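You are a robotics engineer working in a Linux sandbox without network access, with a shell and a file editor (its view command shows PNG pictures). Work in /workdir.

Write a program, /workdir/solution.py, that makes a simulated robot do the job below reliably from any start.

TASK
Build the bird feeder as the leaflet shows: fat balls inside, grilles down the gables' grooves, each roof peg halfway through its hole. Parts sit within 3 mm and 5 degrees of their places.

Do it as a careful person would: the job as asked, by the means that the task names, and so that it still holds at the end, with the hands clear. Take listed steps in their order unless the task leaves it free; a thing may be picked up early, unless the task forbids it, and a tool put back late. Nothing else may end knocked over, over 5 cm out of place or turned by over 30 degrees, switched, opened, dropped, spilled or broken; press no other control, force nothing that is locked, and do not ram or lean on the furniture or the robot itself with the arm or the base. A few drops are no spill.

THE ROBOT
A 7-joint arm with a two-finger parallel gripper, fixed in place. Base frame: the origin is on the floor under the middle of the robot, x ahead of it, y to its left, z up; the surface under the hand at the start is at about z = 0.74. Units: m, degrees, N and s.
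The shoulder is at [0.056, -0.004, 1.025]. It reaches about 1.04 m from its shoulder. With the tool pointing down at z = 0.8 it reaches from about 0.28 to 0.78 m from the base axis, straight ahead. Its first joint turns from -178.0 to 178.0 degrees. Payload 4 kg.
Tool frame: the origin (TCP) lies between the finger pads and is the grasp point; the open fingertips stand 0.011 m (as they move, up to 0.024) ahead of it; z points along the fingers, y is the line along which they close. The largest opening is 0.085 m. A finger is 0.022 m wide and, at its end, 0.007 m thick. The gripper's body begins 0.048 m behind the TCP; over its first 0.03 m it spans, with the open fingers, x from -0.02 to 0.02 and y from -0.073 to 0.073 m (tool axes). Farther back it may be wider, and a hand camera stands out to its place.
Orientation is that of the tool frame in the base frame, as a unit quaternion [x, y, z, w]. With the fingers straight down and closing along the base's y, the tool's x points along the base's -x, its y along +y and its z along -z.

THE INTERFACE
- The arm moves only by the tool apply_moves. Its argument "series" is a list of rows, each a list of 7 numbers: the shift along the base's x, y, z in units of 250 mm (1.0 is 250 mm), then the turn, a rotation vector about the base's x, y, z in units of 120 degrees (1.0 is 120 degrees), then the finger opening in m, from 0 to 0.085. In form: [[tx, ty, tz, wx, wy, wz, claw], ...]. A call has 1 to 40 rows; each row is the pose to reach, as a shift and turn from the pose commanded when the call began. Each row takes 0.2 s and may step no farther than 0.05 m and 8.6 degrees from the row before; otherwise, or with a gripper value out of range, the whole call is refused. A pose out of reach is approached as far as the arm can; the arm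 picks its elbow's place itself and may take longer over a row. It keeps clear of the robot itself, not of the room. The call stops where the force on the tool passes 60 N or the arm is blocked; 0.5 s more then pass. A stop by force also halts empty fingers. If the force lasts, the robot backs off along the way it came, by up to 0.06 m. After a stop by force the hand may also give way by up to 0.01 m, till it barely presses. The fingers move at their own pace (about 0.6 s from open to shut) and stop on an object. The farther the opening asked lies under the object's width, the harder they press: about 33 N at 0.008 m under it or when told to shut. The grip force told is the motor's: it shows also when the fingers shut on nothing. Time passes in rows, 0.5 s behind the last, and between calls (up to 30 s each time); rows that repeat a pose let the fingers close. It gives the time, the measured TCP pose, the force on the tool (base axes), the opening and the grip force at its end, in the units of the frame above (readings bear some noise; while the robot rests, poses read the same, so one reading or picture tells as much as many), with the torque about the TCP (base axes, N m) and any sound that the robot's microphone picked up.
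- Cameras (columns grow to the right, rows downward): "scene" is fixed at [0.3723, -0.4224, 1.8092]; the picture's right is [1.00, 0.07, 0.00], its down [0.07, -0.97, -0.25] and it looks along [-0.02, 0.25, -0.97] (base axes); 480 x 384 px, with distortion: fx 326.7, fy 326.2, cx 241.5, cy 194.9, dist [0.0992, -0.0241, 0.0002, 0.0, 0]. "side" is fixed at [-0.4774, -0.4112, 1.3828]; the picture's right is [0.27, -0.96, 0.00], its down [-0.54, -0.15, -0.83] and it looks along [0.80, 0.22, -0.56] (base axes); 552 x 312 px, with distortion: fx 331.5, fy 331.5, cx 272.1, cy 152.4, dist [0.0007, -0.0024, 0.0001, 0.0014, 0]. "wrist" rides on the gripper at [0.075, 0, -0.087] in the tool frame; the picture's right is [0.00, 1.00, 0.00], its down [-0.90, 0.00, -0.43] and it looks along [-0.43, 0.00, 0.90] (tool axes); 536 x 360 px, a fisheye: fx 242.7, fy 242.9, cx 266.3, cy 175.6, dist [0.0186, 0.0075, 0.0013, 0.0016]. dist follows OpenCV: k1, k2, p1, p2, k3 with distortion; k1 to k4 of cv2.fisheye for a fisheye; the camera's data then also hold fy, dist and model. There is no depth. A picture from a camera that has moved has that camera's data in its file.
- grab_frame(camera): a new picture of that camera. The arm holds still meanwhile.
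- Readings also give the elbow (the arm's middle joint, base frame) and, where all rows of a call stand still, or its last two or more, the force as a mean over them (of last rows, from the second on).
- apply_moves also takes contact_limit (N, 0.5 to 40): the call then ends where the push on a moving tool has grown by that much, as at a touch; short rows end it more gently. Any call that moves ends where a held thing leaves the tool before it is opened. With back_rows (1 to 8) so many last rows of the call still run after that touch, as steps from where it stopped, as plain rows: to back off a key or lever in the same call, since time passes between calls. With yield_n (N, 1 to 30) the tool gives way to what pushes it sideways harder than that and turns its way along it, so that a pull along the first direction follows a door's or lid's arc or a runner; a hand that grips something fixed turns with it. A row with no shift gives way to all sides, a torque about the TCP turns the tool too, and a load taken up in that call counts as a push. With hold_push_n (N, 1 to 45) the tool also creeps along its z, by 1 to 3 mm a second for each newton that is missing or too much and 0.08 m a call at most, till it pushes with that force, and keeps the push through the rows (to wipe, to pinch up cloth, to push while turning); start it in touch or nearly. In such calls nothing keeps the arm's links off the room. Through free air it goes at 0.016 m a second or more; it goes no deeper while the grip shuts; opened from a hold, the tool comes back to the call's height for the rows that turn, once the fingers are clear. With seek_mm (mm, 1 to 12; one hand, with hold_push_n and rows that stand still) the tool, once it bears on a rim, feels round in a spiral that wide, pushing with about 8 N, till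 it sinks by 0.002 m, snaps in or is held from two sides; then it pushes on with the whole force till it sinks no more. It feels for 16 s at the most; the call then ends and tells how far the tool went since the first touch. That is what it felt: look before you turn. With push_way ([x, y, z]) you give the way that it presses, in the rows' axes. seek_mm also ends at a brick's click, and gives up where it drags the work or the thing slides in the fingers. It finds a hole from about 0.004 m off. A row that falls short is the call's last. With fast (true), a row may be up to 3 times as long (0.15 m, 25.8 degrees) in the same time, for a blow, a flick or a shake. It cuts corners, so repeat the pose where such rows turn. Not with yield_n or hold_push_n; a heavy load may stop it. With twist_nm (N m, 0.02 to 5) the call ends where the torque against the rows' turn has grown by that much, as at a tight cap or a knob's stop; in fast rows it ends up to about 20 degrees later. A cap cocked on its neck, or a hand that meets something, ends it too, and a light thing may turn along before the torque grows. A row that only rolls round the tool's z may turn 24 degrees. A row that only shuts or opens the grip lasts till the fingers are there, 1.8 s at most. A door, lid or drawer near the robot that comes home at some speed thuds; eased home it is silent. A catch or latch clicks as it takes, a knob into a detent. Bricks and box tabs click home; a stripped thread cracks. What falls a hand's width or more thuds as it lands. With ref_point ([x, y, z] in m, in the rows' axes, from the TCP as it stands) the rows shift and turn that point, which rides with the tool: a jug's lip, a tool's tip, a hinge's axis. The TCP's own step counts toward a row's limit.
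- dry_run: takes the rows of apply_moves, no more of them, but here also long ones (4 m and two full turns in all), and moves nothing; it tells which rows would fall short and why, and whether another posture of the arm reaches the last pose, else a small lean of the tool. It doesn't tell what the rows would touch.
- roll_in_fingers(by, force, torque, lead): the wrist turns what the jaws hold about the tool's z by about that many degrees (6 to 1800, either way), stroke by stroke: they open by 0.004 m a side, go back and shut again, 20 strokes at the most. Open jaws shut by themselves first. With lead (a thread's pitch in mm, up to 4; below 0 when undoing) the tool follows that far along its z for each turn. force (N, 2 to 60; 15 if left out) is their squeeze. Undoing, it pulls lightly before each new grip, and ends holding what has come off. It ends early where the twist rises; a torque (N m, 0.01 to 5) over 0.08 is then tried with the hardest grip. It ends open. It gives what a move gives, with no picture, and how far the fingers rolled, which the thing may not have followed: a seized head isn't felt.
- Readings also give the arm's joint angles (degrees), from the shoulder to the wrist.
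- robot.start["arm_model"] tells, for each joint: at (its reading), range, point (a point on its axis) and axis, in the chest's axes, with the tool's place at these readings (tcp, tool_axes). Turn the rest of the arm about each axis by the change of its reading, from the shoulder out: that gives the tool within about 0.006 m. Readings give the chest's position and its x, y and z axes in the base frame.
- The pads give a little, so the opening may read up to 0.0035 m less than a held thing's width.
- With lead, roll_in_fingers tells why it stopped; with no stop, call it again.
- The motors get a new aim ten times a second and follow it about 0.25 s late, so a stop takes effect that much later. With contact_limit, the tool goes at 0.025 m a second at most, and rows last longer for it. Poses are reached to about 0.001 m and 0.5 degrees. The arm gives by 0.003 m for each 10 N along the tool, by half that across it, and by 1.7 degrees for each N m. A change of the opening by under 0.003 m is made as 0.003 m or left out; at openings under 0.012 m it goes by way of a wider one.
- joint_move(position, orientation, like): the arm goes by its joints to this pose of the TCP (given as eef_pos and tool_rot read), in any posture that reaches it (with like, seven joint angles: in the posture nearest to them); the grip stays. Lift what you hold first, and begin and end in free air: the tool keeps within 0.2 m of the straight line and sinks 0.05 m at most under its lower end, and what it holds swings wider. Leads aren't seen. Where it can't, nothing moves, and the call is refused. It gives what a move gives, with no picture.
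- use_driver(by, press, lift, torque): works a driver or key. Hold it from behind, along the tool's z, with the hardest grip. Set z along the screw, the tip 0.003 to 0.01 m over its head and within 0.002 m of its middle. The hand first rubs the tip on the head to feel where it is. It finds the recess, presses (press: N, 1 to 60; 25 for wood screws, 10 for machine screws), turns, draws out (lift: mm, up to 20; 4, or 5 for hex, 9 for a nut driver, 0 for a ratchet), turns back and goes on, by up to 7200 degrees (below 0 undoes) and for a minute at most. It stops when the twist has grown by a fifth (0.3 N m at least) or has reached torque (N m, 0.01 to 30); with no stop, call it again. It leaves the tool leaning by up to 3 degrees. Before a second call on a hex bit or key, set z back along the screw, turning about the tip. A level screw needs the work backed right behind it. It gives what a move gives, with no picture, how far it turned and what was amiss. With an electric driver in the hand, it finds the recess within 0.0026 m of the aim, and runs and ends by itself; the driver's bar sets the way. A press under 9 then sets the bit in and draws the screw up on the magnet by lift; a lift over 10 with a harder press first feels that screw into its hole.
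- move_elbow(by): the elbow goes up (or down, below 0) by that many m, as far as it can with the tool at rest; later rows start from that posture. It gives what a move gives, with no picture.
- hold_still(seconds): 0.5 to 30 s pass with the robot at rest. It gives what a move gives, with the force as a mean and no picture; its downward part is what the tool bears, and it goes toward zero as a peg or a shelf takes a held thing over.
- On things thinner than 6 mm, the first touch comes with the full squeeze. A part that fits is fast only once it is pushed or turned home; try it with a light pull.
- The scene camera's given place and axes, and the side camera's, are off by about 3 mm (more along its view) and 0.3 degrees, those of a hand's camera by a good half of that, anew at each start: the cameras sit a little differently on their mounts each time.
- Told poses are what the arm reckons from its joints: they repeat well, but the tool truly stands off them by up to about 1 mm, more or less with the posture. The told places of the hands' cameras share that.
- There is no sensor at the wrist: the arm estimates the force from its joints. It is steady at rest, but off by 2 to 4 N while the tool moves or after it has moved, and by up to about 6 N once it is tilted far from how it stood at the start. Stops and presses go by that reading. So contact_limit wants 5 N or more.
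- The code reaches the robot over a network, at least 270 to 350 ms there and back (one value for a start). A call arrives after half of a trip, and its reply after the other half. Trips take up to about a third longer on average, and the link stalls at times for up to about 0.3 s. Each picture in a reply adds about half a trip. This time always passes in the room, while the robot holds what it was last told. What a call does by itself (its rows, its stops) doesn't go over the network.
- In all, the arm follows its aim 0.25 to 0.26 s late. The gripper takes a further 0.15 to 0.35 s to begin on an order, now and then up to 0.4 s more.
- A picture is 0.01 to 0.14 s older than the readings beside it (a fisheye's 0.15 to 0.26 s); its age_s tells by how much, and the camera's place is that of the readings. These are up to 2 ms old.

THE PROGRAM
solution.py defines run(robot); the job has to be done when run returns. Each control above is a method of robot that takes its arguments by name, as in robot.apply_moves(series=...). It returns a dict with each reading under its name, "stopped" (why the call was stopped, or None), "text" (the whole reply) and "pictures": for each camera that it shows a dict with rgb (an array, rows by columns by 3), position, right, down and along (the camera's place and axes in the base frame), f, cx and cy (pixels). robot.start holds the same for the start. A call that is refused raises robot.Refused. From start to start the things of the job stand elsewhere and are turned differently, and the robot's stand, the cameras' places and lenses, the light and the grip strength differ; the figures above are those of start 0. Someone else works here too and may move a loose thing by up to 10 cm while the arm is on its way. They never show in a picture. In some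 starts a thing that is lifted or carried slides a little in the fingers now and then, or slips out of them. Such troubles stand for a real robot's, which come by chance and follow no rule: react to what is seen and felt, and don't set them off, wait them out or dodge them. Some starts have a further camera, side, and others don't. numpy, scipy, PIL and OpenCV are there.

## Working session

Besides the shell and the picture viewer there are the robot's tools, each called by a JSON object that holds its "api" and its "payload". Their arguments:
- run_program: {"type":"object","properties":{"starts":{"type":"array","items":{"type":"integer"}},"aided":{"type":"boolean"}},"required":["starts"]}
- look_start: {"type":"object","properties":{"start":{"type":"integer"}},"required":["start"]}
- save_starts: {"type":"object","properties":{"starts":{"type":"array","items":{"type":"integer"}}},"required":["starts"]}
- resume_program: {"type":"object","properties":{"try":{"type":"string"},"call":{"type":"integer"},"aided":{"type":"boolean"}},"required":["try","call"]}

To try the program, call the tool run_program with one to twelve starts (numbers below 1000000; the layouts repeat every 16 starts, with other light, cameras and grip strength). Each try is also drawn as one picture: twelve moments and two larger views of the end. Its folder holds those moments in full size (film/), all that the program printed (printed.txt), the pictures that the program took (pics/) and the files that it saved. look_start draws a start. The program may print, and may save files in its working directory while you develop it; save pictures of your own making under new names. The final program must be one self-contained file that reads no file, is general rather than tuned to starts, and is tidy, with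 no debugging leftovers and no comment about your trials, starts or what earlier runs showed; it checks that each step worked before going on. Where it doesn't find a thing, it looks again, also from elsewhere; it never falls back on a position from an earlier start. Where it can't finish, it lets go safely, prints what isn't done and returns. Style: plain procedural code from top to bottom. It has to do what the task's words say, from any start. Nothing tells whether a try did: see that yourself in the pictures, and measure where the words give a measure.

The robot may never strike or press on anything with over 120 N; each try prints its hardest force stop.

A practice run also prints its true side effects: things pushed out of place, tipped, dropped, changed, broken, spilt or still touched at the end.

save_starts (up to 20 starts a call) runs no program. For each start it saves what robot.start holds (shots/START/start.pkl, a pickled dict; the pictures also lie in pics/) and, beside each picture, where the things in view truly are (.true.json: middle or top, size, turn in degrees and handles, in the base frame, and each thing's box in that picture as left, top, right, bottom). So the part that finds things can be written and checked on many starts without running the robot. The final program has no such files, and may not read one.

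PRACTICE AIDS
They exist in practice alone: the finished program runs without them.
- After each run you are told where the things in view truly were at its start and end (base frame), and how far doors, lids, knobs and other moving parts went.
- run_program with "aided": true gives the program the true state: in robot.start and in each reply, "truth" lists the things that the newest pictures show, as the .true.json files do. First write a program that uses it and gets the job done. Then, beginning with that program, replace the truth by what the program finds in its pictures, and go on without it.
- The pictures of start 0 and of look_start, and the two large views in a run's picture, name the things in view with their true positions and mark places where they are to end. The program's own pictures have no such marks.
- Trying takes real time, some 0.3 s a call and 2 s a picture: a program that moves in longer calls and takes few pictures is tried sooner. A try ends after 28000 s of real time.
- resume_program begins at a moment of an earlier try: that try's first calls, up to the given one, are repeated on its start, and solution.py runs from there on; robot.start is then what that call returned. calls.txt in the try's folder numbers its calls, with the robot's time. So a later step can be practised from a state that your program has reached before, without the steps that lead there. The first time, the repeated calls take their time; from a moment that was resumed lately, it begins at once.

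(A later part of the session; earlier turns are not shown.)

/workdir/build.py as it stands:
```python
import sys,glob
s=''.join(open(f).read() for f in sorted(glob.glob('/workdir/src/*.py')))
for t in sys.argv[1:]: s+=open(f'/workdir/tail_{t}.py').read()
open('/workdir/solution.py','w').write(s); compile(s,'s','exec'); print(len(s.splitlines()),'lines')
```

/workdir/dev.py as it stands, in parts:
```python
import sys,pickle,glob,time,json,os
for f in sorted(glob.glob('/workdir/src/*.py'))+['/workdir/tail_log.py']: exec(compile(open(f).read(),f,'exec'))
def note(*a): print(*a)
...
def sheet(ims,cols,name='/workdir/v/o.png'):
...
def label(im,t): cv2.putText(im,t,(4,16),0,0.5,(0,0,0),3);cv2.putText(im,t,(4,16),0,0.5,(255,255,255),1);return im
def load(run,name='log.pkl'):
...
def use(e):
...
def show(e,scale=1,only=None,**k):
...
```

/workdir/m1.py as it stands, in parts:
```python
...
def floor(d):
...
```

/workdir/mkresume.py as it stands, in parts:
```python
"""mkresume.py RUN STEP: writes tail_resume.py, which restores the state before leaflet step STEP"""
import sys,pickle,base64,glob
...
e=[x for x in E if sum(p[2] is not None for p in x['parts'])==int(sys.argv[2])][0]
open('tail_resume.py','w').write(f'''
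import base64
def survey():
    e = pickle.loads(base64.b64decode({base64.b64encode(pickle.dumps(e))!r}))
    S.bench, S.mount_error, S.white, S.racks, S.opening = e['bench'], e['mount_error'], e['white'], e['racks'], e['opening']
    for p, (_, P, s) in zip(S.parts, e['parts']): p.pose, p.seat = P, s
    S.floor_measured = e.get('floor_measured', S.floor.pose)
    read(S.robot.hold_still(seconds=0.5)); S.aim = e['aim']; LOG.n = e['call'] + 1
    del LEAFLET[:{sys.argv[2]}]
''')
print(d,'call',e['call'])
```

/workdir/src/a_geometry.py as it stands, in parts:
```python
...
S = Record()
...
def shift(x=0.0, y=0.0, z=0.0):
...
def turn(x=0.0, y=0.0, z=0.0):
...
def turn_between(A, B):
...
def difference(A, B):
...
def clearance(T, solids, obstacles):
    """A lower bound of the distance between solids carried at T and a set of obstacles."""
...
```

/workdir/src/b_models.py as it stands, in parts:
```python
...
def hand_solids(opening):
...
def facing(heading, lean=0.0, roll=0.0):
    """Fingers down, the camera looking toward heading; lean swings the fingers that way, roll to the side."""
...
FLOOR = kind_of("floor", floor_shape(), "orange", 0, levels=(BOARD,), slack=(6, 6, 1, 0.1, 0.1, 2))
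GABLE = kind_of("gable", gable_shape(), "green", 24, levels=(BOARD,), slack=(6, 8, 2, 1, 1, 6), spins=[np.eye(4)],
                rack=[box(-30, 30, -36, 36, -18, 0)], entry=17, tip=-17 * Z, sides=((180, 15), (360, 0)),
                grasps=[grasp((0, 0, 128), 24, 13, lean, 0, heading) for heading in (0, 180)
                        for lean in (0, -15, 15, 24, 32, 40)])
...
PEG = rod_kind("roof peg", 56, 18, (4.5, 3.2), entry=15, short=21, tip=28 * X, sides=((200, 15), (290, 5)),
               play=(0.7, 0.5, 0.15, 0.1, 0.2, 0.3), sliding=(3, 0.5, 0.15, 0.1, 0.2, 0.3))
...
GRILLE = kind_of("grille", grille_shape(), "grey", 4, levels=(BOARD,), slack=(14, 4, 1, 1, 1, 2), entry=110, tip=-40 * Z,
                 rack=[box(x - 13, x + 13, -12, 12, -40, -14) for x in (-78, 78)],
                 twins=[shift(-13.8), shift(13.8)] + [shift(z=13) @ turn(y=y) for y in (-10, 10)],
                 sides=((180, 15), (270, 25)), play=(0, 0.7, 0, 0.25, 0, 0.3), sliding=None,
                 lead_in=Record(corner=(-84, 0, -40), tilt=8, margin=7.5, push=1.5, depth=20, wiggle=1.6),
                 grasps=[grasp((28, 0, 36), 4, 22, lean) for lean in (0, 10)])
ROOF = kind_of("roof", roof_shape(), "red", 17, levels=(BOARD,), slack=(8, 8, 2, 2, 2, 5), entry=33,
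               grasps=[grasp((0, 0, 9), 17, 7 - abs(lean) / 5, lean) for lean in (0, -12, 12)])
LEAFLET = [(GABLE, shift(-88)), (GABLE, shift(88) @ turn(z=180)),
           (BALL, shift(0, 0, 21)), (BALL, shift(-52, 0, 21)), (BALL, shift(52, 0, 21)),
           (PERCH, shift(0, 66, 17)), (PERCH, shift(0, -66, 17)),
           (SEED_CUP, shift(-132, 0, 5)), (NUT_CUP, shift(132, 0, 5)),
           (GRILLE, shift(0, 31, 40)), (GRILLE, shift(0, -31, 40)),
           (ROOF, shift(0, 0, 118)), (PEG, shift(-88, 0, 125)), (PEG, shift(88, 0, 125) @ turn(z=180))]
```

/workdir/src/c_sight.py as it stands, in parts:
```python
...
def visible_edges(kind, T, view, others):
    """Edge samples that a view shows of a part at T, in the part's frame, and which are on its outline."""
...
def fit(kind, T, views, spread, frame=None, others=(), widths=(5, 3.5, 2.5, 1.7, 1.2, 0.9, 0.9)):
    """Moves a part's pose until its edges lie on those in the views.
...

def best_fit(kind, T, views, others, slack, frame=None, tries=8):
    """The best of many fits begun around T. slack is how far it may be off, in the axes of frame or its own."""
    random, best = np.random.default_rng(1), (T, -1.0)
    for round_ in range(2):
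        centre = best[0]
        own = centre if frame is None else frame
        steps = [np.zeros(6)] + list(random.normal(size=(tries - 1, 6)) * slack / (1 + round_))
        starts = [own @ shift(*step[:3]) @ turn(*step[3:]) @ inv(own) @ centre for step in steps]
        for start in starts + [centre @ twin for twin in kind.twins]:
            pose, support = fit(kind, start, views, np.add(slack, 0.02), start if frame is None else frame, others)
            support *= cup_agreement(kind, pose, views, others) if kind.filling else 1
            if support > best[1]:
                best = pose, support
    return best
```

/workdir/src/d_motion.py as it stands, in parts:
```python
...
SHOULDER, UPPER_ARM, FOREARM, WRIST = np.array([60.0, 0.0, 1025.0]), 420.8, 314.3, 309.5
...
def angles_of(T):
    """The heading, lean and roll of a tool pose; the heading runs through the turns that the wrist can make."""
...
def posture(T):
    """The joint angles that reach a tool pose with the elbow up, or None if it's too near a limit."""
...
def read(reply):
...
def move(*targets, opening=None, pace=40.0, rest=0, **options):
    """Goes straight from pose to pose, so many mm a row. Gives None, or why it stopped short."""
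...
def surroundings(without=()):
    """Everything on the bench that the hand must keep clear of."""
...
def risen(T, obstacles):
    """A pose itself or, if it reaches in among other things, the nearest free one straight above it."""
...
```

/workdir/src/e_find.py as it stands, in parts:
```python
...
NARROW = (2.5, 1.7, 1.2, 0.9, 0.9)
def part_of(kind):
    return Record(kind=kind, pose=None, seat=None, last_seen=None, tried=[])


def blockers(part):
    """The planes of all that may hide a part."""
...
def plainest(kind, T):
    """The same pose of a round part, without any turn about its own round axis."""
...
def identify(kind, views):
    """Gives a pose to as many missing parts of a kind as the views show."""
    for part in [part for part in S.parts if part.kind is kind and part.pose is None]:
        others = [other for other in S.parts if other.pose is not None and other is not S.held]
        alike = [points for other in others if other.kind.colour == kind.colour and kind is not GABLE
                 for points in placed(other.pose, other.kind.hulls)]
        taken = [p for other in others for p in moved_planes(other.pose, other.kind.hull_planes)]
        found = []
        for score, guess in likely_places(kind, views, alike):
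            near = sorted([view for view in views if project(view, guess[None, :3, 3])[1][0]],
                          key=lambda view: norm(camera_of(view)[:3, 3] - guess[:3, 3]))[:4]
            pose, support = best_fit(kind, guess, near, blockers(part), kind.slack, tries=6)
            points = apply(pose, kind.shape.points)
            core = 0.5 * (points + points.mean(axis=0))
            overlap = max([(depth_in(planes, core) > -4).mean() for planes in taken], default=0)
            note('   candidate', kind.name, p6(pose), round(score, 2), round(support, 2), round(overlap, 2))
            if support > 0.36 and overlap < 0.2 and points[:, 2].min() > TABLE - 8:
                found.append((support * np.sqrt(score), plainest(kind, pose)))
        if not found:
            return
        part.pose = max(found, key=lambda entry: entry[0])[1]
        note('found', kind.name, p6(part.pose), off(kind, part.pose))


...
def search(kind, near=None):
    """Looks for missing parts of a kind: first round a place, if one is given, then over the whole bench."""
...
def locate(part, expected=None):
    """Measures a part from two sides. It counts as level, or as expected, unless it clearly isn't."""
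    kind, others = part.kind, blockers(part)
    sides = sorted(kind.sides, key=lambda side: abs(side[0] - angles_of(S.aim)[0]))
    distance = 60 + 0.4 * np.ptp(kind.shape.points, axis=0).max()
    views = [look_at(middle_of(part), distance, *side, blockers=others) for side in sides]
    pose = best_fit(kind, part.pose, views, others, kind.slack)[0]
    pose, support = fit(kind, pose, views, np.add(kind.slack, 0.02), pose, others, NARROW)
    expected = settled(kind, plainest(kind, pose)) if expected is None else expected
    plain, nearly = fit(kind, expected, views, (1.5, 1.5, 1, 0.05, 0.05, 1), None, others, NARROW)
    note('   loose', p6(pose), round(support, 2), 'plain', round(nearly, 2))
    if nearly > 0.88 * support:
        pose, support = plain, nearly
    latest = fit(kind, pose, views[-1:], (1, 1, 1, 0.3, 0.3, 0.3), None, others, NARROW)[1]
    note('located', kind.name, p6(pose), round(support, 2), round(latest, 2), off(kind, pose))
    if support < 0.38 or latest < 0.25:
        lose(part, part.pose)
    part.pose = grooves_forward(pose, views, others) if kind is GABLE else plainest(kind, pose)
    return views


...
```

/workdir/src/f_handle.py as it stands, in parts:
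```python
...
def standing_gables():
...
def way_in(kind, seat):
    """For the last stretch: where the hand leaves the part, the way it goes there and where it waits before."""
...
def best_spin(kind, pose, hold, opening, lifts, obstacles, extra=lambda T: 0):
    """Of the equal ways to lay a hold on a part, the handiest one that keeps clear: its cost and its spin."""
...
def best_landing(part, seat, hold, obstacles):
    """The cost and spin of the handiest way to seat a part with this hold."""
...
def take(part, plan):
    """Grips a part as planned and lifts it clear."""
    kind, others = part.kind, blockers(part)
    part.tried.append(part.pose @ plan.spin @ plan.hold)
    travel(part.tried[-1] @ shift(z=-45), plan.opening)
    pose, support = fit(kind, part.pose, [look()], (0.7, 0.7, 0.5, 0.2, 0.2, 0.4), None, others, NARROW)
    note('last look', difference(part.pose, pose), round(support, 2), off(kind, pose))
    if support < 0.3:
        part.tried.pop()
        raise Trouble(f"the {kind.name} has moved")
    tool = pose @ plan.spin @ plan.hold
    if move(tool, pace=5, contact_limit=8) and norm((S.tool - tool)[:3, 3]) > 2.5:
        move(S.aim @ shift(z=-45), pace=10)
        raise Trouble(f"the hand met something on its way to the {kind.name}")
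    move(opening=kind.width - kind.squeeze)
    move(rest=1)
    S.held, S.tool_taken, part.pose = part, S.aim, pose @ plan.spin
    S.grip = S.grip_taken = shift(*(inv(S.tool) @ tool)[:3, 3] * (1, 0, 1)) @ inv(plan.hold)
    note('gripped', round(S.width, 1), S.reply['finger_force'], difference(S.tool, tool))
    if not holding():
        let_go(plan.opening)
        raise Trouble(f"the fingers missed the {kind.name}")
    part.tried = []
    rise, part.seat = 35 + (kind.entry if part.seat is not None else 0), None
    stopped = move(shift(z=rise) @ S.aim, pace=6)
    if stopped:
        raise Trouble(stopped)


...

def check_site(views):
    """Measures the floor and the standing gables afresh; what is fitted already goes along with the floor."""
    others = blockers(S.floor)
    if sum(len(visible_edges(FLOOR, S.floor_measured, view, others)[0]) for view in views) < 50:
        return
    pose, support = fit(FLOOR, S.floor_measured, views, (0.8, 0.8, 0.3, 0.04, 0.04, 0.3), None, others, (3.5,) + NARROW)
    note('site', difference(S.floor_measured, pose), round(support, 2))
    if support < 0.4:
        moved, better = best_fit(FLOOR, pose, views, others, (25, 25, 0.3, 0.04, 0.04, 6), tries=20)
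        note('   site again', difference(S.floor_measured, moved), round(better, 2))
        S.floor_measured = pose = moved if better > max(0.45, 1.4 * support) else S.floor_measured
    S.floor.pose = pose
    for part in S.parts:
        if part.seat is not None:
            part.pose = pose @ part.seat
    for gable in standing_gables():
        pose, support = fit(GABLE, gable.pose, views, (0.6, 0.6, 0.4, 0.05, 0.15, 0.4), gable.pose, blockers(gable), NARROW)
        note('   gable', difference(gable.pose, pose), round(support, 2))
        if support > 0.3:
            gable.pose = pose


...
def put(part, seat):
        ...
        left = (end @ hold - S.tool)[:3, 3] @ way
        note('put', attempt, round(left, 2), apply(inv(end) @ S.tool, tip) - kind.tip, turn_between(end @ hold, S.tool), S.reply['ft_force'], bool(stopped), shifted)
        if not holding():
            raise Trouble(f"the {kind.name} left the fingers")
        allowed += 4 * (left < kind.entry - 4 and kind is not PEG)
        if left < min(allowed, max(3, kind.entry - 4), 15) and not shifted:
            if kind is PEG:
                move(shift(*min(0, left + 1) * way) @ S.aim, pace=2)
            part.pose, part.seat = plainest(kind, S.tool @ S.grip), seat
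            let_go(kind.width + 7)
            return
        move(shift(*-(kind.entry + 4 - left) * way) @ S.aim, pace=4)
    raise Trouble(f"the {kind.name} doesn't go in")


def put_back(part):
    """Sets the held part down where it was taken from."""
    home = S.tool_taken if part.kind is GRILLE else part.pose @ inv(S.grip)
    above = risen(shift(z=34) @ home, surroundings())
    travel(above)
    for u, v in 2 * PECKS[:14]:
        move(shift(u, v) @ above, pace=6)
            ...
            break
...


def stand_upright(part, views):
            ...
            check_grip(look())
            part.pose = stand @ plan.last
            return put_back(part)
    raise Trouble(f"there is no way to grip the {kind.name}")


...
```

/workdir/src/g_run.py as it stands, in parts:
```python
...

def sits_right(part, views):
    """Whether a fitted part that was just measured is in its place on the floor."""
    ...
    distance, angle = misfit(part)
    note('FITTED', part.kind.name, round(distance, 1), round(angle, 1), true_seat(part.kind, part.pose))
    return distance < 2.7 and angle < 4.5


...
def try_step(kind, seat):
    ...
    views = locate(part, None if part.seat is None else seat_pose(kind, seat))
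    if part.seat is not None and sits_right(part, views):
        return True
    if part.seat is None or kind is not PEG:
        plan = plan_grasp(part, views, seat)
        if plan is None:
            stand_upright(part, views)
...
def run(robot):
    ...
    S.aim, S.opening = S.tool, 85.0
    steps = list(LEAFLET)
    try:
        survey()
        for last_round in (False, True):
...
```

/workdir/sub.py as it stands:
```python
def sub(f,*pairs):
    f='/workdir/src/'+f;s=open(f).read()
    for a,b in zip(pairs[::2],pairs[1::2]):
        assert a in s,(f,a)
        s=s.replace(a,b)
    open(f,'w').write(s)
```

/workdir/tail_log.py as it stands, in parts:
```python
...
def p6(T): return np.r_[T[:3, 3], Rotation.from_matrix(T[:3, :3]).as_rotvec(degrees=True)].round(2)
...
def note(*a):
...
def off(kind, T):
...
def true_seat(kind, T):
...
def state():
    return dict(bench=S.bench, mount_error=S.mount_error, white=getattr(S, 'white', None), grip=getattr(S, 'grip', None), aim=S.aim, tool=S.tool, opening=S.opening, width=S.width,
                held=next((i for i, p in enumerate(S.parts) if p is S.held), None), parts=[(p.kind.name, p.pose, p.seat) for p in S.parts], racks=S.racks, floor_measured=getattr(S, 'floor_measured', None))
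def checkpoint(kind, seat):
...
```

```bash
cd /workdir; python - <<'E'
from sub import sub
sub('c_sight.py','''def best_fit(kind, T, views, others, slack, frame=None, tries=8):''','''def best_fit(kind, T, views, others, slack, frame=None, tries=8, twins=()):''',
'''for twin in kind.twins]:''','''for twin in twins]:''')
sub('e_find.py','''kind.slack, tries=6)''','''kind.slack, tries=6, twins=kind.twins)''',
'''    pose = best_fit(kind, part.pose, views, others, kind.slack)[0]
    pose, support = fit(kind, pose, views, np.add(kind.slack, 0.02), pose, others, NARROW)
''','''    slack, twins = (kind.slack, kind.twins) if expected is None else (np.minimum(kind.slack, 2.5), ())
    pose = best_fit(kind, part.pose, views, others, slack, twins=twins)[0]
    pose, support = fit(kind, pose, views, np.add(slack, 0.02), pose, others, NARROW)
''','''last_seen=None, tried=[])''','''home=None, last_seen=None, tried=[])''')
sub('f_handle.py','''    S.held, S.tool_taken, part.pose = part, S.aim, pose @ plan.spin
''','''    S.held, S.hold, part.pose = part, plan.hold, pose @ plan.spin
    part.home = part.pose if part.seat is None else part.home
''','''    """Sets the held part down where it was taken from."""
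    home = S.tool_taken if part.kind is GRILLE else part.pose @ inv(S.grip)
    above = risen(shift(z=34) @ home, surroundings())
''','''    """Sets the held part down where it lay before. A grille that has swung levels itself on the board."""
    hold = S.hold if part.kind is GRILLE else inv(S.grip)
    spin = best_spin(part.kind, part.home, hold, part.kind.width + 7, [34 * Z], surroundings(),
                     lambda T: 0.2 * norm(turn_between(T, S.aim)))[1]
    part.pose = part.home if spin is None else part.home @ spin
    home = part.pose @ hold
    above = risen(shift(z=34) @ home, surroundings())
''','''            part.pose = stand @ plan.last
''','''            part.home = stand @ plan.last
''')
sub('g_run.py','''    note('FITTED', part.kind.name, round(distance, 1), round(angle, 1), true_seat(part.kind, part.pose))
    return distance < 2.7 and angle < 4.5
''','''    note('FITTED', part.kind.name, round(distance, 1), round(angle, 1), true_seat(part.kind, part.pose))
    return distance < 2.7 and angle < 4.5 and not (part.kind is GRILLE and splay(views) > 3.5)
''','''def sits_right(part, views):''','''def splay(views):
    """How much farther apart than their feet the gables' tops stand. A grille that has missed a groove splays them."""
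    poses = [best_fit(GABLE, gable.pose, views, blockers(gable), (0.4, 0.4, 0.3, 0.1, 2, 0.3))[0] for gable in standing_gables()]
    note('   splay', round(norm((poses[0] - poses[1]) @ (0, 0, 110, 1)) - 176, 1), [off(GABLE, P) for P in poses])
    return norm((poses[0] - poses[1]) @ (0, 0, 110, 1)) - 176


def sits_right(part, views):''','''    steps = list(LEAFLET)
    try:
''','''    steps = LEAFLET[:]
    try:
''')
s=open('mkresume.py').read()
s=s.replace("    del LEAFLET[:{sys.argv[2]}]\n","""    for p, h in zip(S.parts, e.get('homes') or [None] * 15): p.home = h
    sys._getframe(1).f_locals['steps'][:] = LEAFLET[{sys.argv[3] if len(sys.argv)>3 else sys.argv[2]}:{sys.argv[4] if len(sys.argv)>4 else 14}]
    if {len(sys.argv)>4}: globals()['doubtful_steps'] = list
""").replace("import base64\ndef","import base64, sys\ndef")
open('mkresume.py','w').write(s)
s=open('tail_log.py').read()
s=s.replace("racks=S.racks, floor","homes=[p.home for p in S.parts], racks=S.racks, floor")
open('tail_log.py','w').write(s)
E
python mkresume.py 017_start208 9; python build.py log resume
```

```text
runs/017_start208 call 345
1490 lines
```

{"api": "resume_program", "payload": {"try": "017_start208", "call": 345, "aided": true}}

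```text
start 208: the program ran to its end; ended at 1096 s after 283 calls; force stops 0; side effects: none; picture: runs/019_start208/film.png
truly, at the start (base frame, m): green gable middle [0.651, -0.12, 0.832], turned -135.0 degrees; wire grille middle [0.565, -0.072, 0.792], turned -135.0 degrees; short roof peg middle [0.242, -0.246, 0.767], turned -135.0 degrees; long perch middle [0.357, -0.131, 0.767], turned -135.0 degrees; sunflower seed cup middle [0.675, -0.055, 0.767], turned -81.0 degrees; green gable middle [0.601, -0.17, 0.832], turned 45.0 degrees; wire grille middle [0.526, -0.033, 0.792], turned -135.0 degrees; short roof peg middle [0.21, -0.214, 0.767], turned -135.0 degrees; long perch middle [0.325, -0.099, 0.767], turned -135.0 degrees; peanut cup middle [0.4, 0.03, 0.767], turned 1.0 degrees; fat ball middle [0.152, -0.279, 0.781], turned -135.0 degrees; fat ball middle [0.063, -0.31, 0.776], turned 135.0 degrees; fat ball middle [-0.01, -0.402, 0.776], turned 77.0 degrees; red feeder roof middle [0.194, -0.477, 0.78], turned -45.0 degrees
truly, at the end (base frame, m): green gable middle [0.335, -0.352, 0.855], turned -133.0 degrees; wire grille middle [0.419, -0.311, 0.816], turned 45.0 degrees; short roof peg middle [0.242, -0.246, 0.767], turned -135.0 degrees; long perch middle [0.442, -0.337, 0.793], turned 45.0 degrees; sunflower seed cup middle [0.488, -0.197, 0.781], turned 45.0 degrees; green gable middle [0.458, -0.227, 0.838], turned 46.0 degrees; wire grille middle [0.374, -0.268, 0.816], turned 45.0 degrees; short roof peg middle [0.21, -0.214, 0.767], turned -135.0 degrees; long perch middle [0.35, -0.243, 0.793], turned -135.0 degrees; peanut cup middle [0.302, -0.384, 0.781], turned -96.0 degrees; fat ball middle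 [0.396, -0.29, 0.797], turned -60.0 degrees; fat ball middle [0.433, -0.253, 0.797], turned -151.0 degrees; fat ball middle [0.359, -0.327, 0.797], turned -29.0 degrees; red feeder roof middle [0.393, -0.286, 0.911], turned -132.0 degrees; feeder floor middle [0.396, -0.29, 0.776], turned -135.0 degrees; joinery board middle [0.357, -0.251, 0.759], turned -135.0 degrees
Stopped: no free way. Not done: roof, roof peg, roof peg
```

```bash
cd /workdir; cat > lg.sh <<'E'
#!/bin/bash
# lg.sh RUN [extra patterns to drop]
grep -v "candidate\| found\| site\|\]  gable \[\|lined\|loose\|last look\|gripped\|^eef\|^tool\|^ft_\|^wid\|\]  stop ${2:+\\|$2}" $(ls -d /workdir/runs/$1 | tail -1)/log.txt | sed 's/\] vs truth/] vt/; s/ yaw [-0-9]* tilt/ t/g' | cut -c1-150
E
./lg.sh '019*' 'grip \['
```

```text
[346/0] ===== grille [0. 31. 40.] call 346 real 598 cpu 1 clock 639.3
[351/2] located grille [-274.34 -36.71 15.98 0.01 0.  0.03] 0.69 0.7 vs truth [-0.8 0.1 -0.] t 0
[351/2] plan 3.6 [180.03 0. -0.01] 20
[360/4]  swing -0.5 0000000000000025999999999963100000000000
[360/4]  swung [-0.14 0. -0.65 0. -0.5 0.] vt [0.9 -0.2 -0.6] t 0
[373/7]  swing 8.5 0000000000000000000000000000000014899999
[373/7] put 0 92.16 [0.53 1.61 91.94] [-0.05 0.47 -0.05] [-0.2, -2.4, 4.6] False True
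[376/8]  swing 11.75 0000000000000000000000000000000000000000
[376/8]  swung [5.89 0. 4.52 0. 11.25 0.] vt [-3.3 -0.1 -3.9] t 6
[378/9]  swing -2.0 0000000000016899999999999999999999998853
[378/9]  swung [4.79 0. 3.73 0. 9.25 -0.] vt [-1.8 -0.6 -3.3] t 6
[391/12]  swing 0.5 0000000000000000169999999999999999999874
[394/12] put 1 1.55 [0.19 0.21 1.48] [-0.14 0.12 -0.22] [1.2, -1.8, 1.3] False False
[401/14] located grille [0.24 30.8 40.15 0.07 -0.09 -0.15] 0.66 0.86 vs truth [-0.4 0.4 0.2] t 0
[401/14] FITTED grille 1.3 0.2 TRUE [0.7 30.4 40.] t 0 floor [0. -1.4 0.]
[401/14]  splay 0.2 ['vs truth [0.1 1. 0.2] t 0', 'vs truth [-0.6 0.6 0.6] t 0']
[401/14] ===== grille [0. -31. 40.] call 401 real 738 cpu 4 clock 745.5
[405/16] located grille [-274.16 -91.47 16.41 0.01 -0.  -0.19] 0.69 0.67 vs truth [-0.8 0.5 0.4] t 0
[405/16] plan 3.6 [359.81 0.  0.01] 20
[414/18]  swing 0.75 0000000000000000137889888999875310000000
[414/18]  swung [0.04 0. -0.02 0. 0.75 0.] vt [0.7 0.1 0.3] t 0
[423/21]  swing 0.0 0000000000000001699999999999999999999874
[426/21] put 0 0.59 [-0.27 0.42 0.41] [-0.15 -0.36 -0.06] [1.0, 0.6, 1.4] False False
[433/23] located grille [-0.46 -31.36 40.29 0.06 -0.09 -0.15] 0.67 0.58 vs truth [-1.3 0.4 0.3] t 0
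[433/23] FITTED grille 1.7 0.2 TRUE [0.8 -31.8 40.] t 0 floor [0. -1.4 0.]
[433/23]  splay 0.7 ['vs truth [1. 0.3 0.1] t 0', 'vs truth [-0.2 -0. 0.4] t 0']
[433/23] ===== roof [0. 0. 118.] call 433 real 808 cpu 7 clock 816.7
[437/25] located roof [275.66 -10.54 13.41 0. -0. 90.06] 0.74 0.74 vs truth [0.5 0.7 -0.6] t 0
[437/25] plan 1.8 [270.06 -0.  0.] 33
[457/29] put 0 0.6 [0.28 0.47 0.6] [0.23 -0.08 0.11] [0.6, -1.5, 1.0] False False
[464/31] located roof [1.04 -0.02 117.4 0.06 -0.08 -0.03] 0.63 0.6 vs truth [1. -0. -0.6] t 0
[464/31] FITTED roof 7.4 0.4 TRUE [0. 0. 118.] t 0 floor [0. -1.4 0.]
[464/31] plan 3.7 [359.97 0.08 0.06] 33
[483/35] put 0 27.84 [-0.43 -0.83 27.84] [0.18 0.16 -0.09] [2.4, -2.4, 2.4] False True
[490/37] put 1 28.29 [-0.05 0.27 28.28] [-0.02 0.3 -0.08] [-0.6, -1.8, 3.4] False True
[498/38] put 2 34.98 [0.56 -0.22 35.01] [0.08 -0.29 0.3] [1.4, -1.9, -1.1] True False
[506/39] put 3 29.28 [0.17 0.42 29.28] [0.16 0.07 -0.31] [-0.3, -0.9, 3.3] False True
[516/41] put 4 29.73 [-0.6 -0.04 29.68] [0.05 0.33 -0.22] [0.3, -1.5, 2.7] False True
[524/42] put 5 37.0 [-0.23 -0.05 36.98] [0.11 0.12 -0.12] [0.6, -0.4, 0.5] True False
[531/43] put 6 30.2 [-0.14 0.14 30.22] [0.07 -0.1 -0.34] [-0.1, -0.7, 3.3] False True
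[538/44] put 7 35.52 [-0.35 0.65 35.49] [0.35 0.13 -0.01] [-0.1, -2.1, -0.8] True False
[545/44] put 8 35.51 [0.37 0.49 35.59] [-0.04 -0.34 -0.19] [0.3, -1.8, -0.9] True False
[552/44] put 9 31.22 [-0.35 -0.41 31.2] [0.3 0.09 -1.69] [0.7, -1.6, -1.0] True False
[559/45]  short [-0.45 0.29 1.86 0.46 -0.07 -3.59] [-12.57 -7.02 178.24] [184.63 -36.31 0.28] [2.6, 35.1, 31.8, 91.3, 17.8, 70.8, -115.9] clock: 1000.
wi
[559/45] put 10 36.36 [-0.07 0.43 36.39] [0.45 -0.08 -0.44] [0.1, -1.9, 0.9] True False
[564/46] put 11 27.56 [-0.46 -0.17 27.57] [0.12 -0.03 0.21] [2.2, -3.4, 3.0] False True
[573/47] put 12 29.27 [0.88 0.55 29.23] [-0.21 0.11 0.44] [0.0, -3.3, 1.0] True False
[580/48] put 13 28.26 [-0.04 0.47 28.2] [0.06 0.23 0.55] [-0.7, -3.3, 2.1] False True
[587/50] put 14 28.44 [0.42 -0.19 28.42] [-0.34 0.06 0.54] [-0.5, -2.8, 4.5] False True
[596/51] put 15 34.74 [0.39 -0.32 34.79] [-0.2 -0.11 0.2] [0.6, -1.9, -1.8] True False
[604/52] put 16 28.14 [-0.3 0.27 28.11] [-0.27 0.07 0.7] [0.4, -3.6, 2.3] False True
[613/54] put 17 28.72 [0.52 -0.19 28.75] [-0.31 -0.07 0.76] [-0.5, -3.8, 3.6] False True
[614/54] TROUBLE the roof doesn't go in
[615/54] TROUBLE no free way
[616/54] TROUBLE no free way
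[617/54] TROUBLE no free way
[618/54] TROUBLE no free way
[619/54] TROUBLE no free way
[620/54] TROUBLE no free way
[621/54] TROUBLE no free way
[622/54] TROUBLE no free way
[628/54] END real 1157 cpu 32 clock 1096.0
```

```bash
cd /workdir; grep -A3 "464/31\] located" runs/019_start208/log.txt | cut -c1-150; python - <<'E'
import glob,re,numpy as np
rows=[]
for f in sorted(glob.glob('/workdir/runs/01[7-9]*/log.txt')):
    step=''
    for l in open(f):
        if '=====' in l: step=l.split('===== ')[1].split(' [')[0]
        m=re.search(r'\] site \[(.*?)\] ([\d.]+)',l)
        if m:
            v=np.array(m[1].split(),float); rows.append((f[-20:-8],step,v,float(m[2]),l.split(' ')[0]))
for st in dict.fromkeys(r[1] for r in rows):
    R=[r for r in rows if r[1]==st]; d=np.array([np.abs(r[2][:3]).max() for r in R]); s=np.array([r[3] for r in R])
    print(st,len(R),'dev pct',np.percentile(d,[50,90,99]).round(1),'sup',np.percentile(s,[1,10,50]).round(2))
seen=set()
for r in rows:
    if np.abs(r[2][:3]).max()>2.6 and (r[0],r[1]) not in seen: seen.add((r[0],r[1])); print(r[0],r[4],r[1],r[2].round(1),r[3])
E
grep -h "site again" runs/01[7-9]*/log.txt | wc -l
```

```text
[464/31] located roof [1.04 -0.02 117.4 0.06 -0.08 -0.03] 0.63 0.6 vs truth [1. -0. -0.6] yaw 180 tilt 0
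[464/31] site [0.25 0.09 -0.02 0. -0. -0.05] 0.33
[464/31]  site again [0.32 -6.09 0.04 -0.01 -0.08 0.28] 0.56
[464/31]  gable [-0.05 0.4 -0.19 -0.01 -0.01 0.03] 0.27
gable 51 dev pct [0.3 0.5 0.5] sup [0.68 0.71 0.79]
fat ball 75 dev pct [0.2 0.3 0.5] sup [0.56 0.62 0.71]
perch 54 dev pct [0.2 0.5 0.6] sup [0.48 0.54 0.63]
sunflower seed cup 27 dev pct [0.3 0.5 0.7] sup [0.51 0.59 0.63]
peanut cup 29 dev pct [0.8 1.3 2. ] sup [0.51 0.55 0.62]
grille 97 dev pct [0.4 0.9 4.7] sup [0.48 0.52 0.61]
roof 4 dev pct [1.4 3.6 4. ] sup [0.2  0.2  0.21]
roof peg 12 dev pct [0.3 0.5 0.5] sup [0.45 0.53 0.63]
017_start212 [403/101] grille [-3.1  0.2  0.  -0.  -0.   0.2] 0.66
017_start213 [498/122] roof [-0.   4.1  0.1  0.   0.  -0.1] 0.21
4
```

```bash
cd /workdir; cat > x5.py <<'E'
exec(open('dev.py').read())
ims=[]
E=load('019_start208')
for k in (30,31): ims.append(label(show(E[k-1],1.2,only=[FLOOR,GABLE]),str(k)))
E=load('017_start213')
for k in (121,122): ims.append(label(show(E[k-1],1.2,only=[FLOOR,GABLE]),str(k)))
sheet(ims,2)
E
python x5.py
```

```text
(no output)
```

View /workdir/v/o.png

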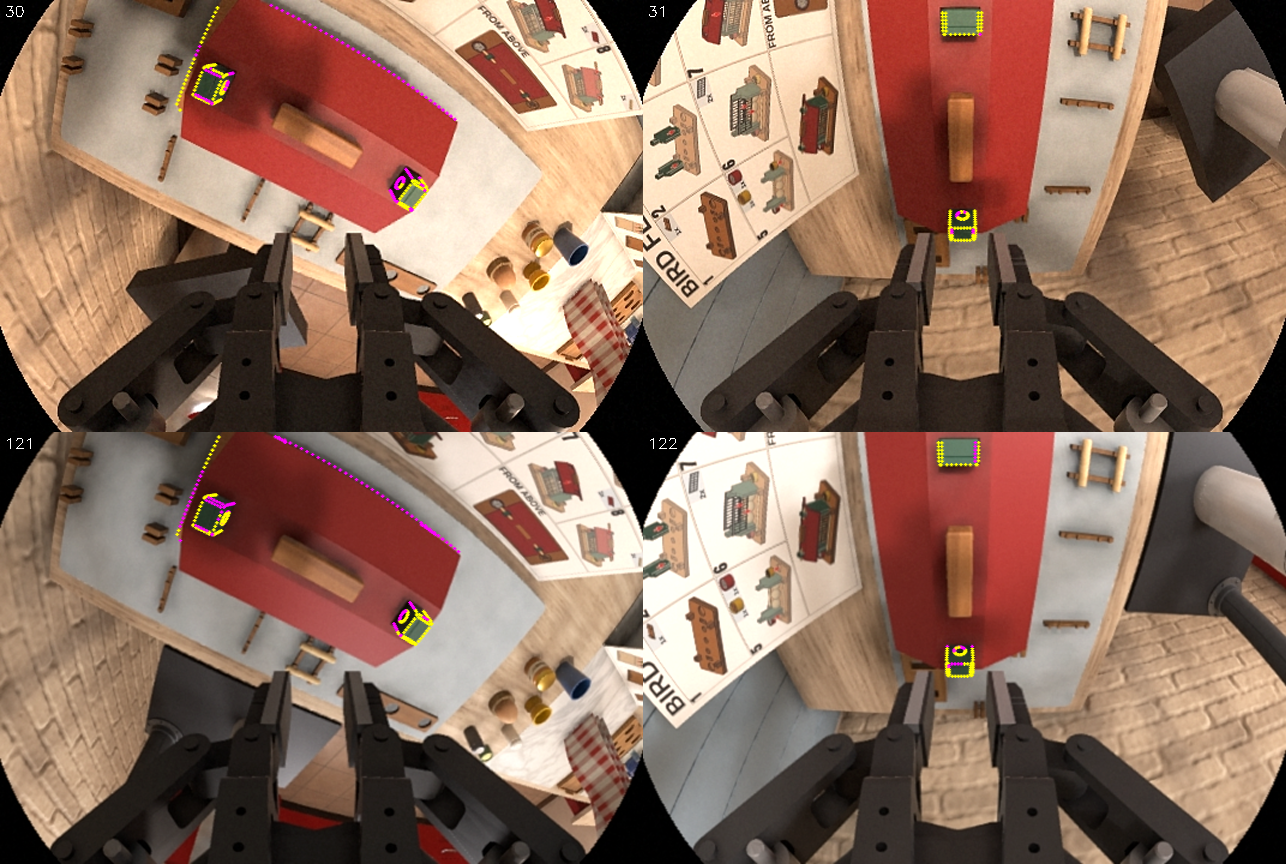

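```bash
cd /workdir; python - <<'E'
from sub import sub
s=open('src/f_handle.py').read()
a=s.index('def check_site'); b=s.index('    for gable in standing_gables():\n        pose, support = fit(GABLE')
s=s[:a]+'''def floor_now(views):
    """The floor's pose as the views show it, or as it was if they show too little of it."""
    others = [planes - (0, 0, 0, 3) for planes in blockers(S.floor)]
    samples = sum(len(visible_edges(FLOOR, S.floor_measured, view, others)[0]) for view in views)
    if samples < 60:
        return S.floor.pose
    pose, support = fit(FLOOR, S.floor_measured, views, (0.8, 0.8, 0.3, 0.04, 0.04, 0.3), None, others, (3.5,) + NARROW)
    note('site', difference(S.floor_measured, pose), round(support, 2), samples)
    if support > 0.4:
        return pose
    pose, better = best_fit(FLOOR, pose, views, others, (25, 25, 0.3, 0.04, 0.04, 6), tries=20)
    note('   site again', difference(S.floor_measured, pose), round(better, 2))
    if samples < 150 or better < max(0.5, 1.5 * support):
        return S.floor.pose
    S.floor_measured = pose
    return pose


def check_site(views):
    """Measures the floor and the standing gables afresh; what is fitted already goes along with the floor."""
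    S.floor.pose = floor_now(views)
    for part in S.parts:
        if part.seat is not None:
            part.pose = S.floor.pose @ part.seat
'''+s[b:]
open('src/f_handle.py','w').write(s)
sub('e_find.py','''home=None, last_seen''','''home=None, looks=0, last_seen''',
'''    sides = sorted(kind.sides, key=lambda side: abs(side[0] - angles_of(S.aim)[0]))
''','''    sides = np.add(kind.sides, ((0, 0), (20, 0), (-20, 8))[part.looks % 3])
    sides, part.looks = sorted(sides, key=lambda side: abs(side[0] - angles_of(S.aim)[0])), part.looks + 1
''')
sub('f_handle.py','''            part.pose, part.seat = plainest(kind, S.tool @ S.grip), seat
''','''            part.pose, part.seat, part.looks = plainest(kind, S.tool @ S.grip), seat, 0
''')
sub('g_run.py','''    if part.seat is not None and sits_right(part, views):
        return True
''','''    if part.seat is not None and sits_right(part, views):
        return True
    if part.seat is not None and part.looks == 1 and kind is not PEG:
        return False
''')
E
cat > x5.py <<'E'
exec(open('dev.py').read())
for r,ks in (('019_start208',((30,31),(28,),(13,14),(6,),(22,23))),('017_start213',((121,122),))):
  E=load(r)
  for kk in ks:
    use(E[kk[-1]-1]); S.floor_measured=E[kk[-1]-1]['floor_measured']; print(r,kk); floor_now([E[k-1]['view'] for k in kk])
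use(E[123]); peg=[p for p in S.parts if p.kind is PEG]
seat=LEAFLET[12][1]; part=min(peg,key=lambda p:norm((p.pose-seat)[:2,3])); print(p6(part.pose)); ob=surroundings([part])
for hold in PEG.grasps:
    print(best_landing(part,seat,hold.tool,ob)[0],best_spin(PEG,part.pose,hold.tool,26,[35*Z],ob)[0])
end,way,wait=way_in(PEG,seat)
for sp in PEG.spins[::3]:
    T=end@sp@PEG.grasps[0].tool; print(angles_of(T).round(),posture(T) and np.round(posture(T)),round(clearance(T,hand_solids(17),ob),1))
print([ (p.kind.name,p6(p.pose)) for p in S.parts if p.kind in (ROOF,GABLE,FLOOR)])
E
python x5.py
```

```text
019_start208 (30, 31)
019_start208 (28,)
019_start208 (13, 14)
site [-0.01 -0.09  0.07  0.   -0.    0.04] 0.65 349
019_start208 (6,)
site [ 0.21 -0.43  0.03 -0.   -0.    0.1 ] 0.65 145
019_start208 (22, 23)
site [ 0.26  0.33 -0.12  0.   -0.    0.05] 0.68 186
017_start213 (121, 122)
[  80.42 -141.25  -10.86   -0.      0.48    0.68]
16.57264942881588 inf
22.765643893986823 inf
22.764610159351744 inf
16.57264942881592 inf
21.9542314980631 inf
21.95319776342802 inf
[180.  -0.  -0.] [  26.   23.    0.  103.    0.   54. -117.] 2.1
[180.  -0.  16.] [  22.   33.    0.   88.   -6.   74. -109.] -1.6
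[180.  -0. -24.] [  38.   13.    0.  125.   34.   26. -157.] -3.4
[360.   0.   0.] [ 26.  23.   0. 103.   0.  54.  63.] 2.1
[360.   0. -16.] [22. 33.  0. 88. -6. 74. 71.] -1.6
[360.   0.  24.] [ 38.  13.   0. 125.  34.  26.  23.] -3.4
[('floor', array([ 1.51, -0.82,  0.01,  0.19,  0.  , -0.04])), ('gable', array([-86.92,  -1.32,  -0.13,   0.2 ,  -0.07,  -0.01])), ('gable', array([  89.53,   -1.17,   -0.23,   -0.02,    0.3 , -179.98])), ('roof', array([  0.32,  -2.34, 117.86,   0.18,   0.01,   0.2 ]))]
```

```bash
cd /workdir; cat >> x5.py <<'E'
print('take')
for sp in PEG.spins[::2]:
    T=part.pose@sp@PEG.grasps[0].tool; B=S.bench@T; w=B[:3,3]-WRIST*B[:3,2]-SHOULDER
    print(angles_of(T).round(),norm(w).round(),posture(T) and np.round(posture(T)),[bool(posture(P)) for P in (T@shift(z=-45),shift(z=35)@T, shift(y=8)@T)],round(clearance(T,hand_solids(26),ob),1))
E
python x5.py | sed -n '/take/,$p'
```

```text
take
[181.   0.   0.] 245.0 None [False, False, False] 1.0
[181.   0.  -8.] 200.0 None [False, False, False] 4.0
[181.   0. -16.] 155.0 None [False, False, False] 3.7
[181.   0. -24.] 109.0 None [False, False, False] 1.3
[181.   1. -34.] 53.0 None [False, False, False] -1.4
[361.  -0.  -8.] 288.0 [ -1.  28.   0. 137.  -1.  23.  92.] [True, True, True] -13.4
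[361.  -0. -16.] 330.0 [ -1.  32.   0. 129.  -0.  34.  92.] [True, True, True] -11.6
[361.  -0. -24.] 371.0 [ -1.  37.   0. 122.   0.  45.  91.] [True, True, True] -17.2
[361.  -1. -34.] 419.0 [ -1.  44.   0. 112.   0.  58.  91.] [True, True, True] -31.2
```

```bash
cd /workdir; cat > tail_exp2.py <<'E'

def run(robot):
    S.robot, S.bench, S.held, S.opening = robot, shift(435, 75, 776) @ turn(z=-90), None, 26
    read(robot.start); S.aim = S.tool
    for heading in (180, 360):
        move(shift(80, -60, 200) @ facing(270)); move(shift(80, -60, 200) @ facing(heading))
        out = []
        for y, lean, roll in ((-141, 0, 0), (-150, 0, 0), (-160, 0, 0), (-170, 0, 0), (-186, 0, 0), (-141, 0, -4), (-141, 0, -8), (-186, 12, 0), (-186, -12, 0),(-186, 0, 8)):
            roll = roll if heading == 180 else -roll
            chain = [shift(80, y, z) @ facing(heading, lean, roll) for z in (200, 100, 45, 8)]
            rows = [(difference(S.bench @ S.aim, S.bench @ T) / (250, 250, 250, 120, 120, 120)).tolist() + [0.026] for T in chain]
            r = robot.dry_run(series=rows); B = S.bench @ chain[-1]
            print(heading, y, lean, roll, round(norm(B[:3, 3] - WRIST * B[:3, 2] - SHOULDER)), r['text'][:130].replace('\n', ' '))
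E
python build.py log exp2
```

```text
1504 lines
```

{"api": "run_program", "payload": {"starts": [213], "aided": true}}

```text
start 213: the program ran to its end; ended at 16 s after 24 calls; force stops 0; side effects: none; picture: runs/020_start213/film.png
truly, at the start (base frame, m): green gable middle [0.495, 0.375, 0.832], turned -90.0 degrees; wire grille middle [0.4, 0.349, 0.792], turned -90.0 degrees; short roof peg middle [0.295, -0.003, 0.767], turned -90.0 degrees; long perch middle [0.295, 0.16, 0.767], turned -90.0 degrees; sunflower seed cup middle [0.265, 0.455, 0.763], turned 133.0 degrees; green gable middle [0.495, 0.305, 0.832], turned 90.0 degrees; wire grille middle [0.345, 0.349, 0.792], turned -90.0 degrees; short roof peg middle [0.25, -0.003, 0.767], turned -90.0 degrees; long perch middle [0.25, 0.16, 0.767], turned -90.0 degrees; peanut cup middle [0.177, 0.298, 0.76], turned 102.0 degrees; fat ball middle [0.255, -0.09, 0.781], turned -90.0 degrees; fat ball middle [0.218, -0.283, 0.776], turned 29.0 degrees; fat ball middle [0.39, -0.319, 0.764], turned 8.0 degrees; red feeder roof middle [0.425, -0.2, 0.78], turned 0.0 degrees
truly, at the end (base frame, m): green gable middle [0.495, 0.375, 0.832], turned -90.0 degrees; wire grille middle [0.4, 0.349, 0.792], turned -90.0 degrees; short roof peg middle [0.295, -0.003, 0.767], turned -90.0 degrees; long perch middle [0.295, 0.16, 0.767], turned -90.0 degrees; sunflower seed cup middle [0.265, 0.455, 0.763], turned 133.0 degrees; green gable middle [0.495, 0.305, 0.832], turned 90.0 degrees; wire grille middle [0.345, 0.349, 0.792], turned -90.0 degrees; short roof peg middle [0.25, -0.003, 0.767], turned -90.0 degrees; long perch middle [0.25, 0.16, 0.767], turned -90.0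 degrees; peanut cup middle [0.177, 0.298, 0.76], turned 102.0 degrees; fat ball middle [0.255, -0.09, 0.781], turned -90.0 degrees; fat ball middle [0.218, -0.283, 0.776], turned 29.0 degrees; fat ball middle [0.39, -0.319, 0.764], turned 8.0 degrees; red feeder roof middle [0.425, -0.2, 0.78], turned 0.0 degrees; joinery board middle [0.38, 0.075, 0.759], turned -90.0 degrees; feeder floor middle [0.435, 0.075, 0.776], turned -90.0 degrees
ts end (1 is at the shoulder); short by 0.022 m and 0.0 degrees; no clear posture r
180 -170 0 0 216 would fall short: row 3, 4 (row 3: joint 4, 7 at its end (1 is at the shoulder); short by 0.008 m and 0.0 degrees; no clear postur
180 -186 0 0 201 would fall short: row 3, 4 (row 3: joint 4 at its end (1 is at the shoulder); short by 0.036 m and 0.0 degrees; no clear posture r
180 -141 0 -4 223 would fall short: row 4 (row 4: joint 4, 7 at its end (1 is at the shoulder); short by 0.025 m and 0.0 degrees; no clear posture r
180 -141 0 -8 202 would fall short: row 3, 4 (row 3: joint 4 at its end (1 is at the shoulder); short by 0.036 m and 0.0 degrees; no clear posture r
180 -186 12 0 211 would fall short: row 3, 4 (row 3: joint 4, 7 at its end (1 is at the shoulder); short by 0.025 m and 0.0 degrees; no clear postur
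180 -186 -12 0 207 would fall short: row 3, 4 (row 3: joint 4 at its end (1 is at the shoulder); short by 0.027 m and 0.0 degrees; no clear posture r
180 -186 0 8 241 every row is in reach
360 -141 0 0 244 would fall short: row 1, 2, 3, 4 (row 1: joint 6, 7 at its end (1 is at the shoulder); short by 0.116 m and 157.0 degrees; another
360 -150 0 0 235 would fall short: row 1, 2, 3, 4 (row 1: joint 6, 7 at its end (1 is at the shoulder); short by 0.117 m and 157.0 degrees; another
360 -160 0 0 226 would fall short: row 1, 2, 3, 4 (row 1: joint 6, 7 at its end (1 is at the shoulder); short by 0.118 m and 157.0 degrees; no clea
360 -170 0 0 216 would fall short: row 1, 2, 3, 4 (row 1: joint 6, 7 at its end (1 is at the shoulder); short by 0.121 m and 157.0 degrees; no clea
360 -186 0 0 201 would fall short: row 1, 2, 3, 4 (row 1: joint 6, 7 at its end (1 is at the shoulder); short by 0.126 m and 157.0 degrees; no clea
360 -141 0 4 223 would fall short: row 1, 2, 3, 4 (row 1: joint 6, 7 at its end (1 is at the shoulder); short by 0.116 m and 157.0 degrees; no clea
360 -141 0 8 202 would fall short: row 1, 2, 3, 4 (row 1: joint 6, 7 at its end (1 is at the shoulder); short by 0.116 m and 157.0 degrees; no clea
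360 -186 12 0 207 would fall short: row 1, 2, 3, 4 (row 1: joint 6, 7 at its end (1 is at the shoulder); short by 0.126 m and 157.0 degrees; no clea
360 -186 -12 0 211 would fall short: row 1, 2, 3, 4 (row 1: joint 6, 7 at its end (1 is at the shoulder); short by 0.126 m and 157.0 degrees; no clea
360 -186 0 -8 241 would fall short: row 1, 2, 3, 4 (row 1: joint 6, 7 at its end (1 is at the shoulder); short by 0.126 m and 157.0 degrees; another
```

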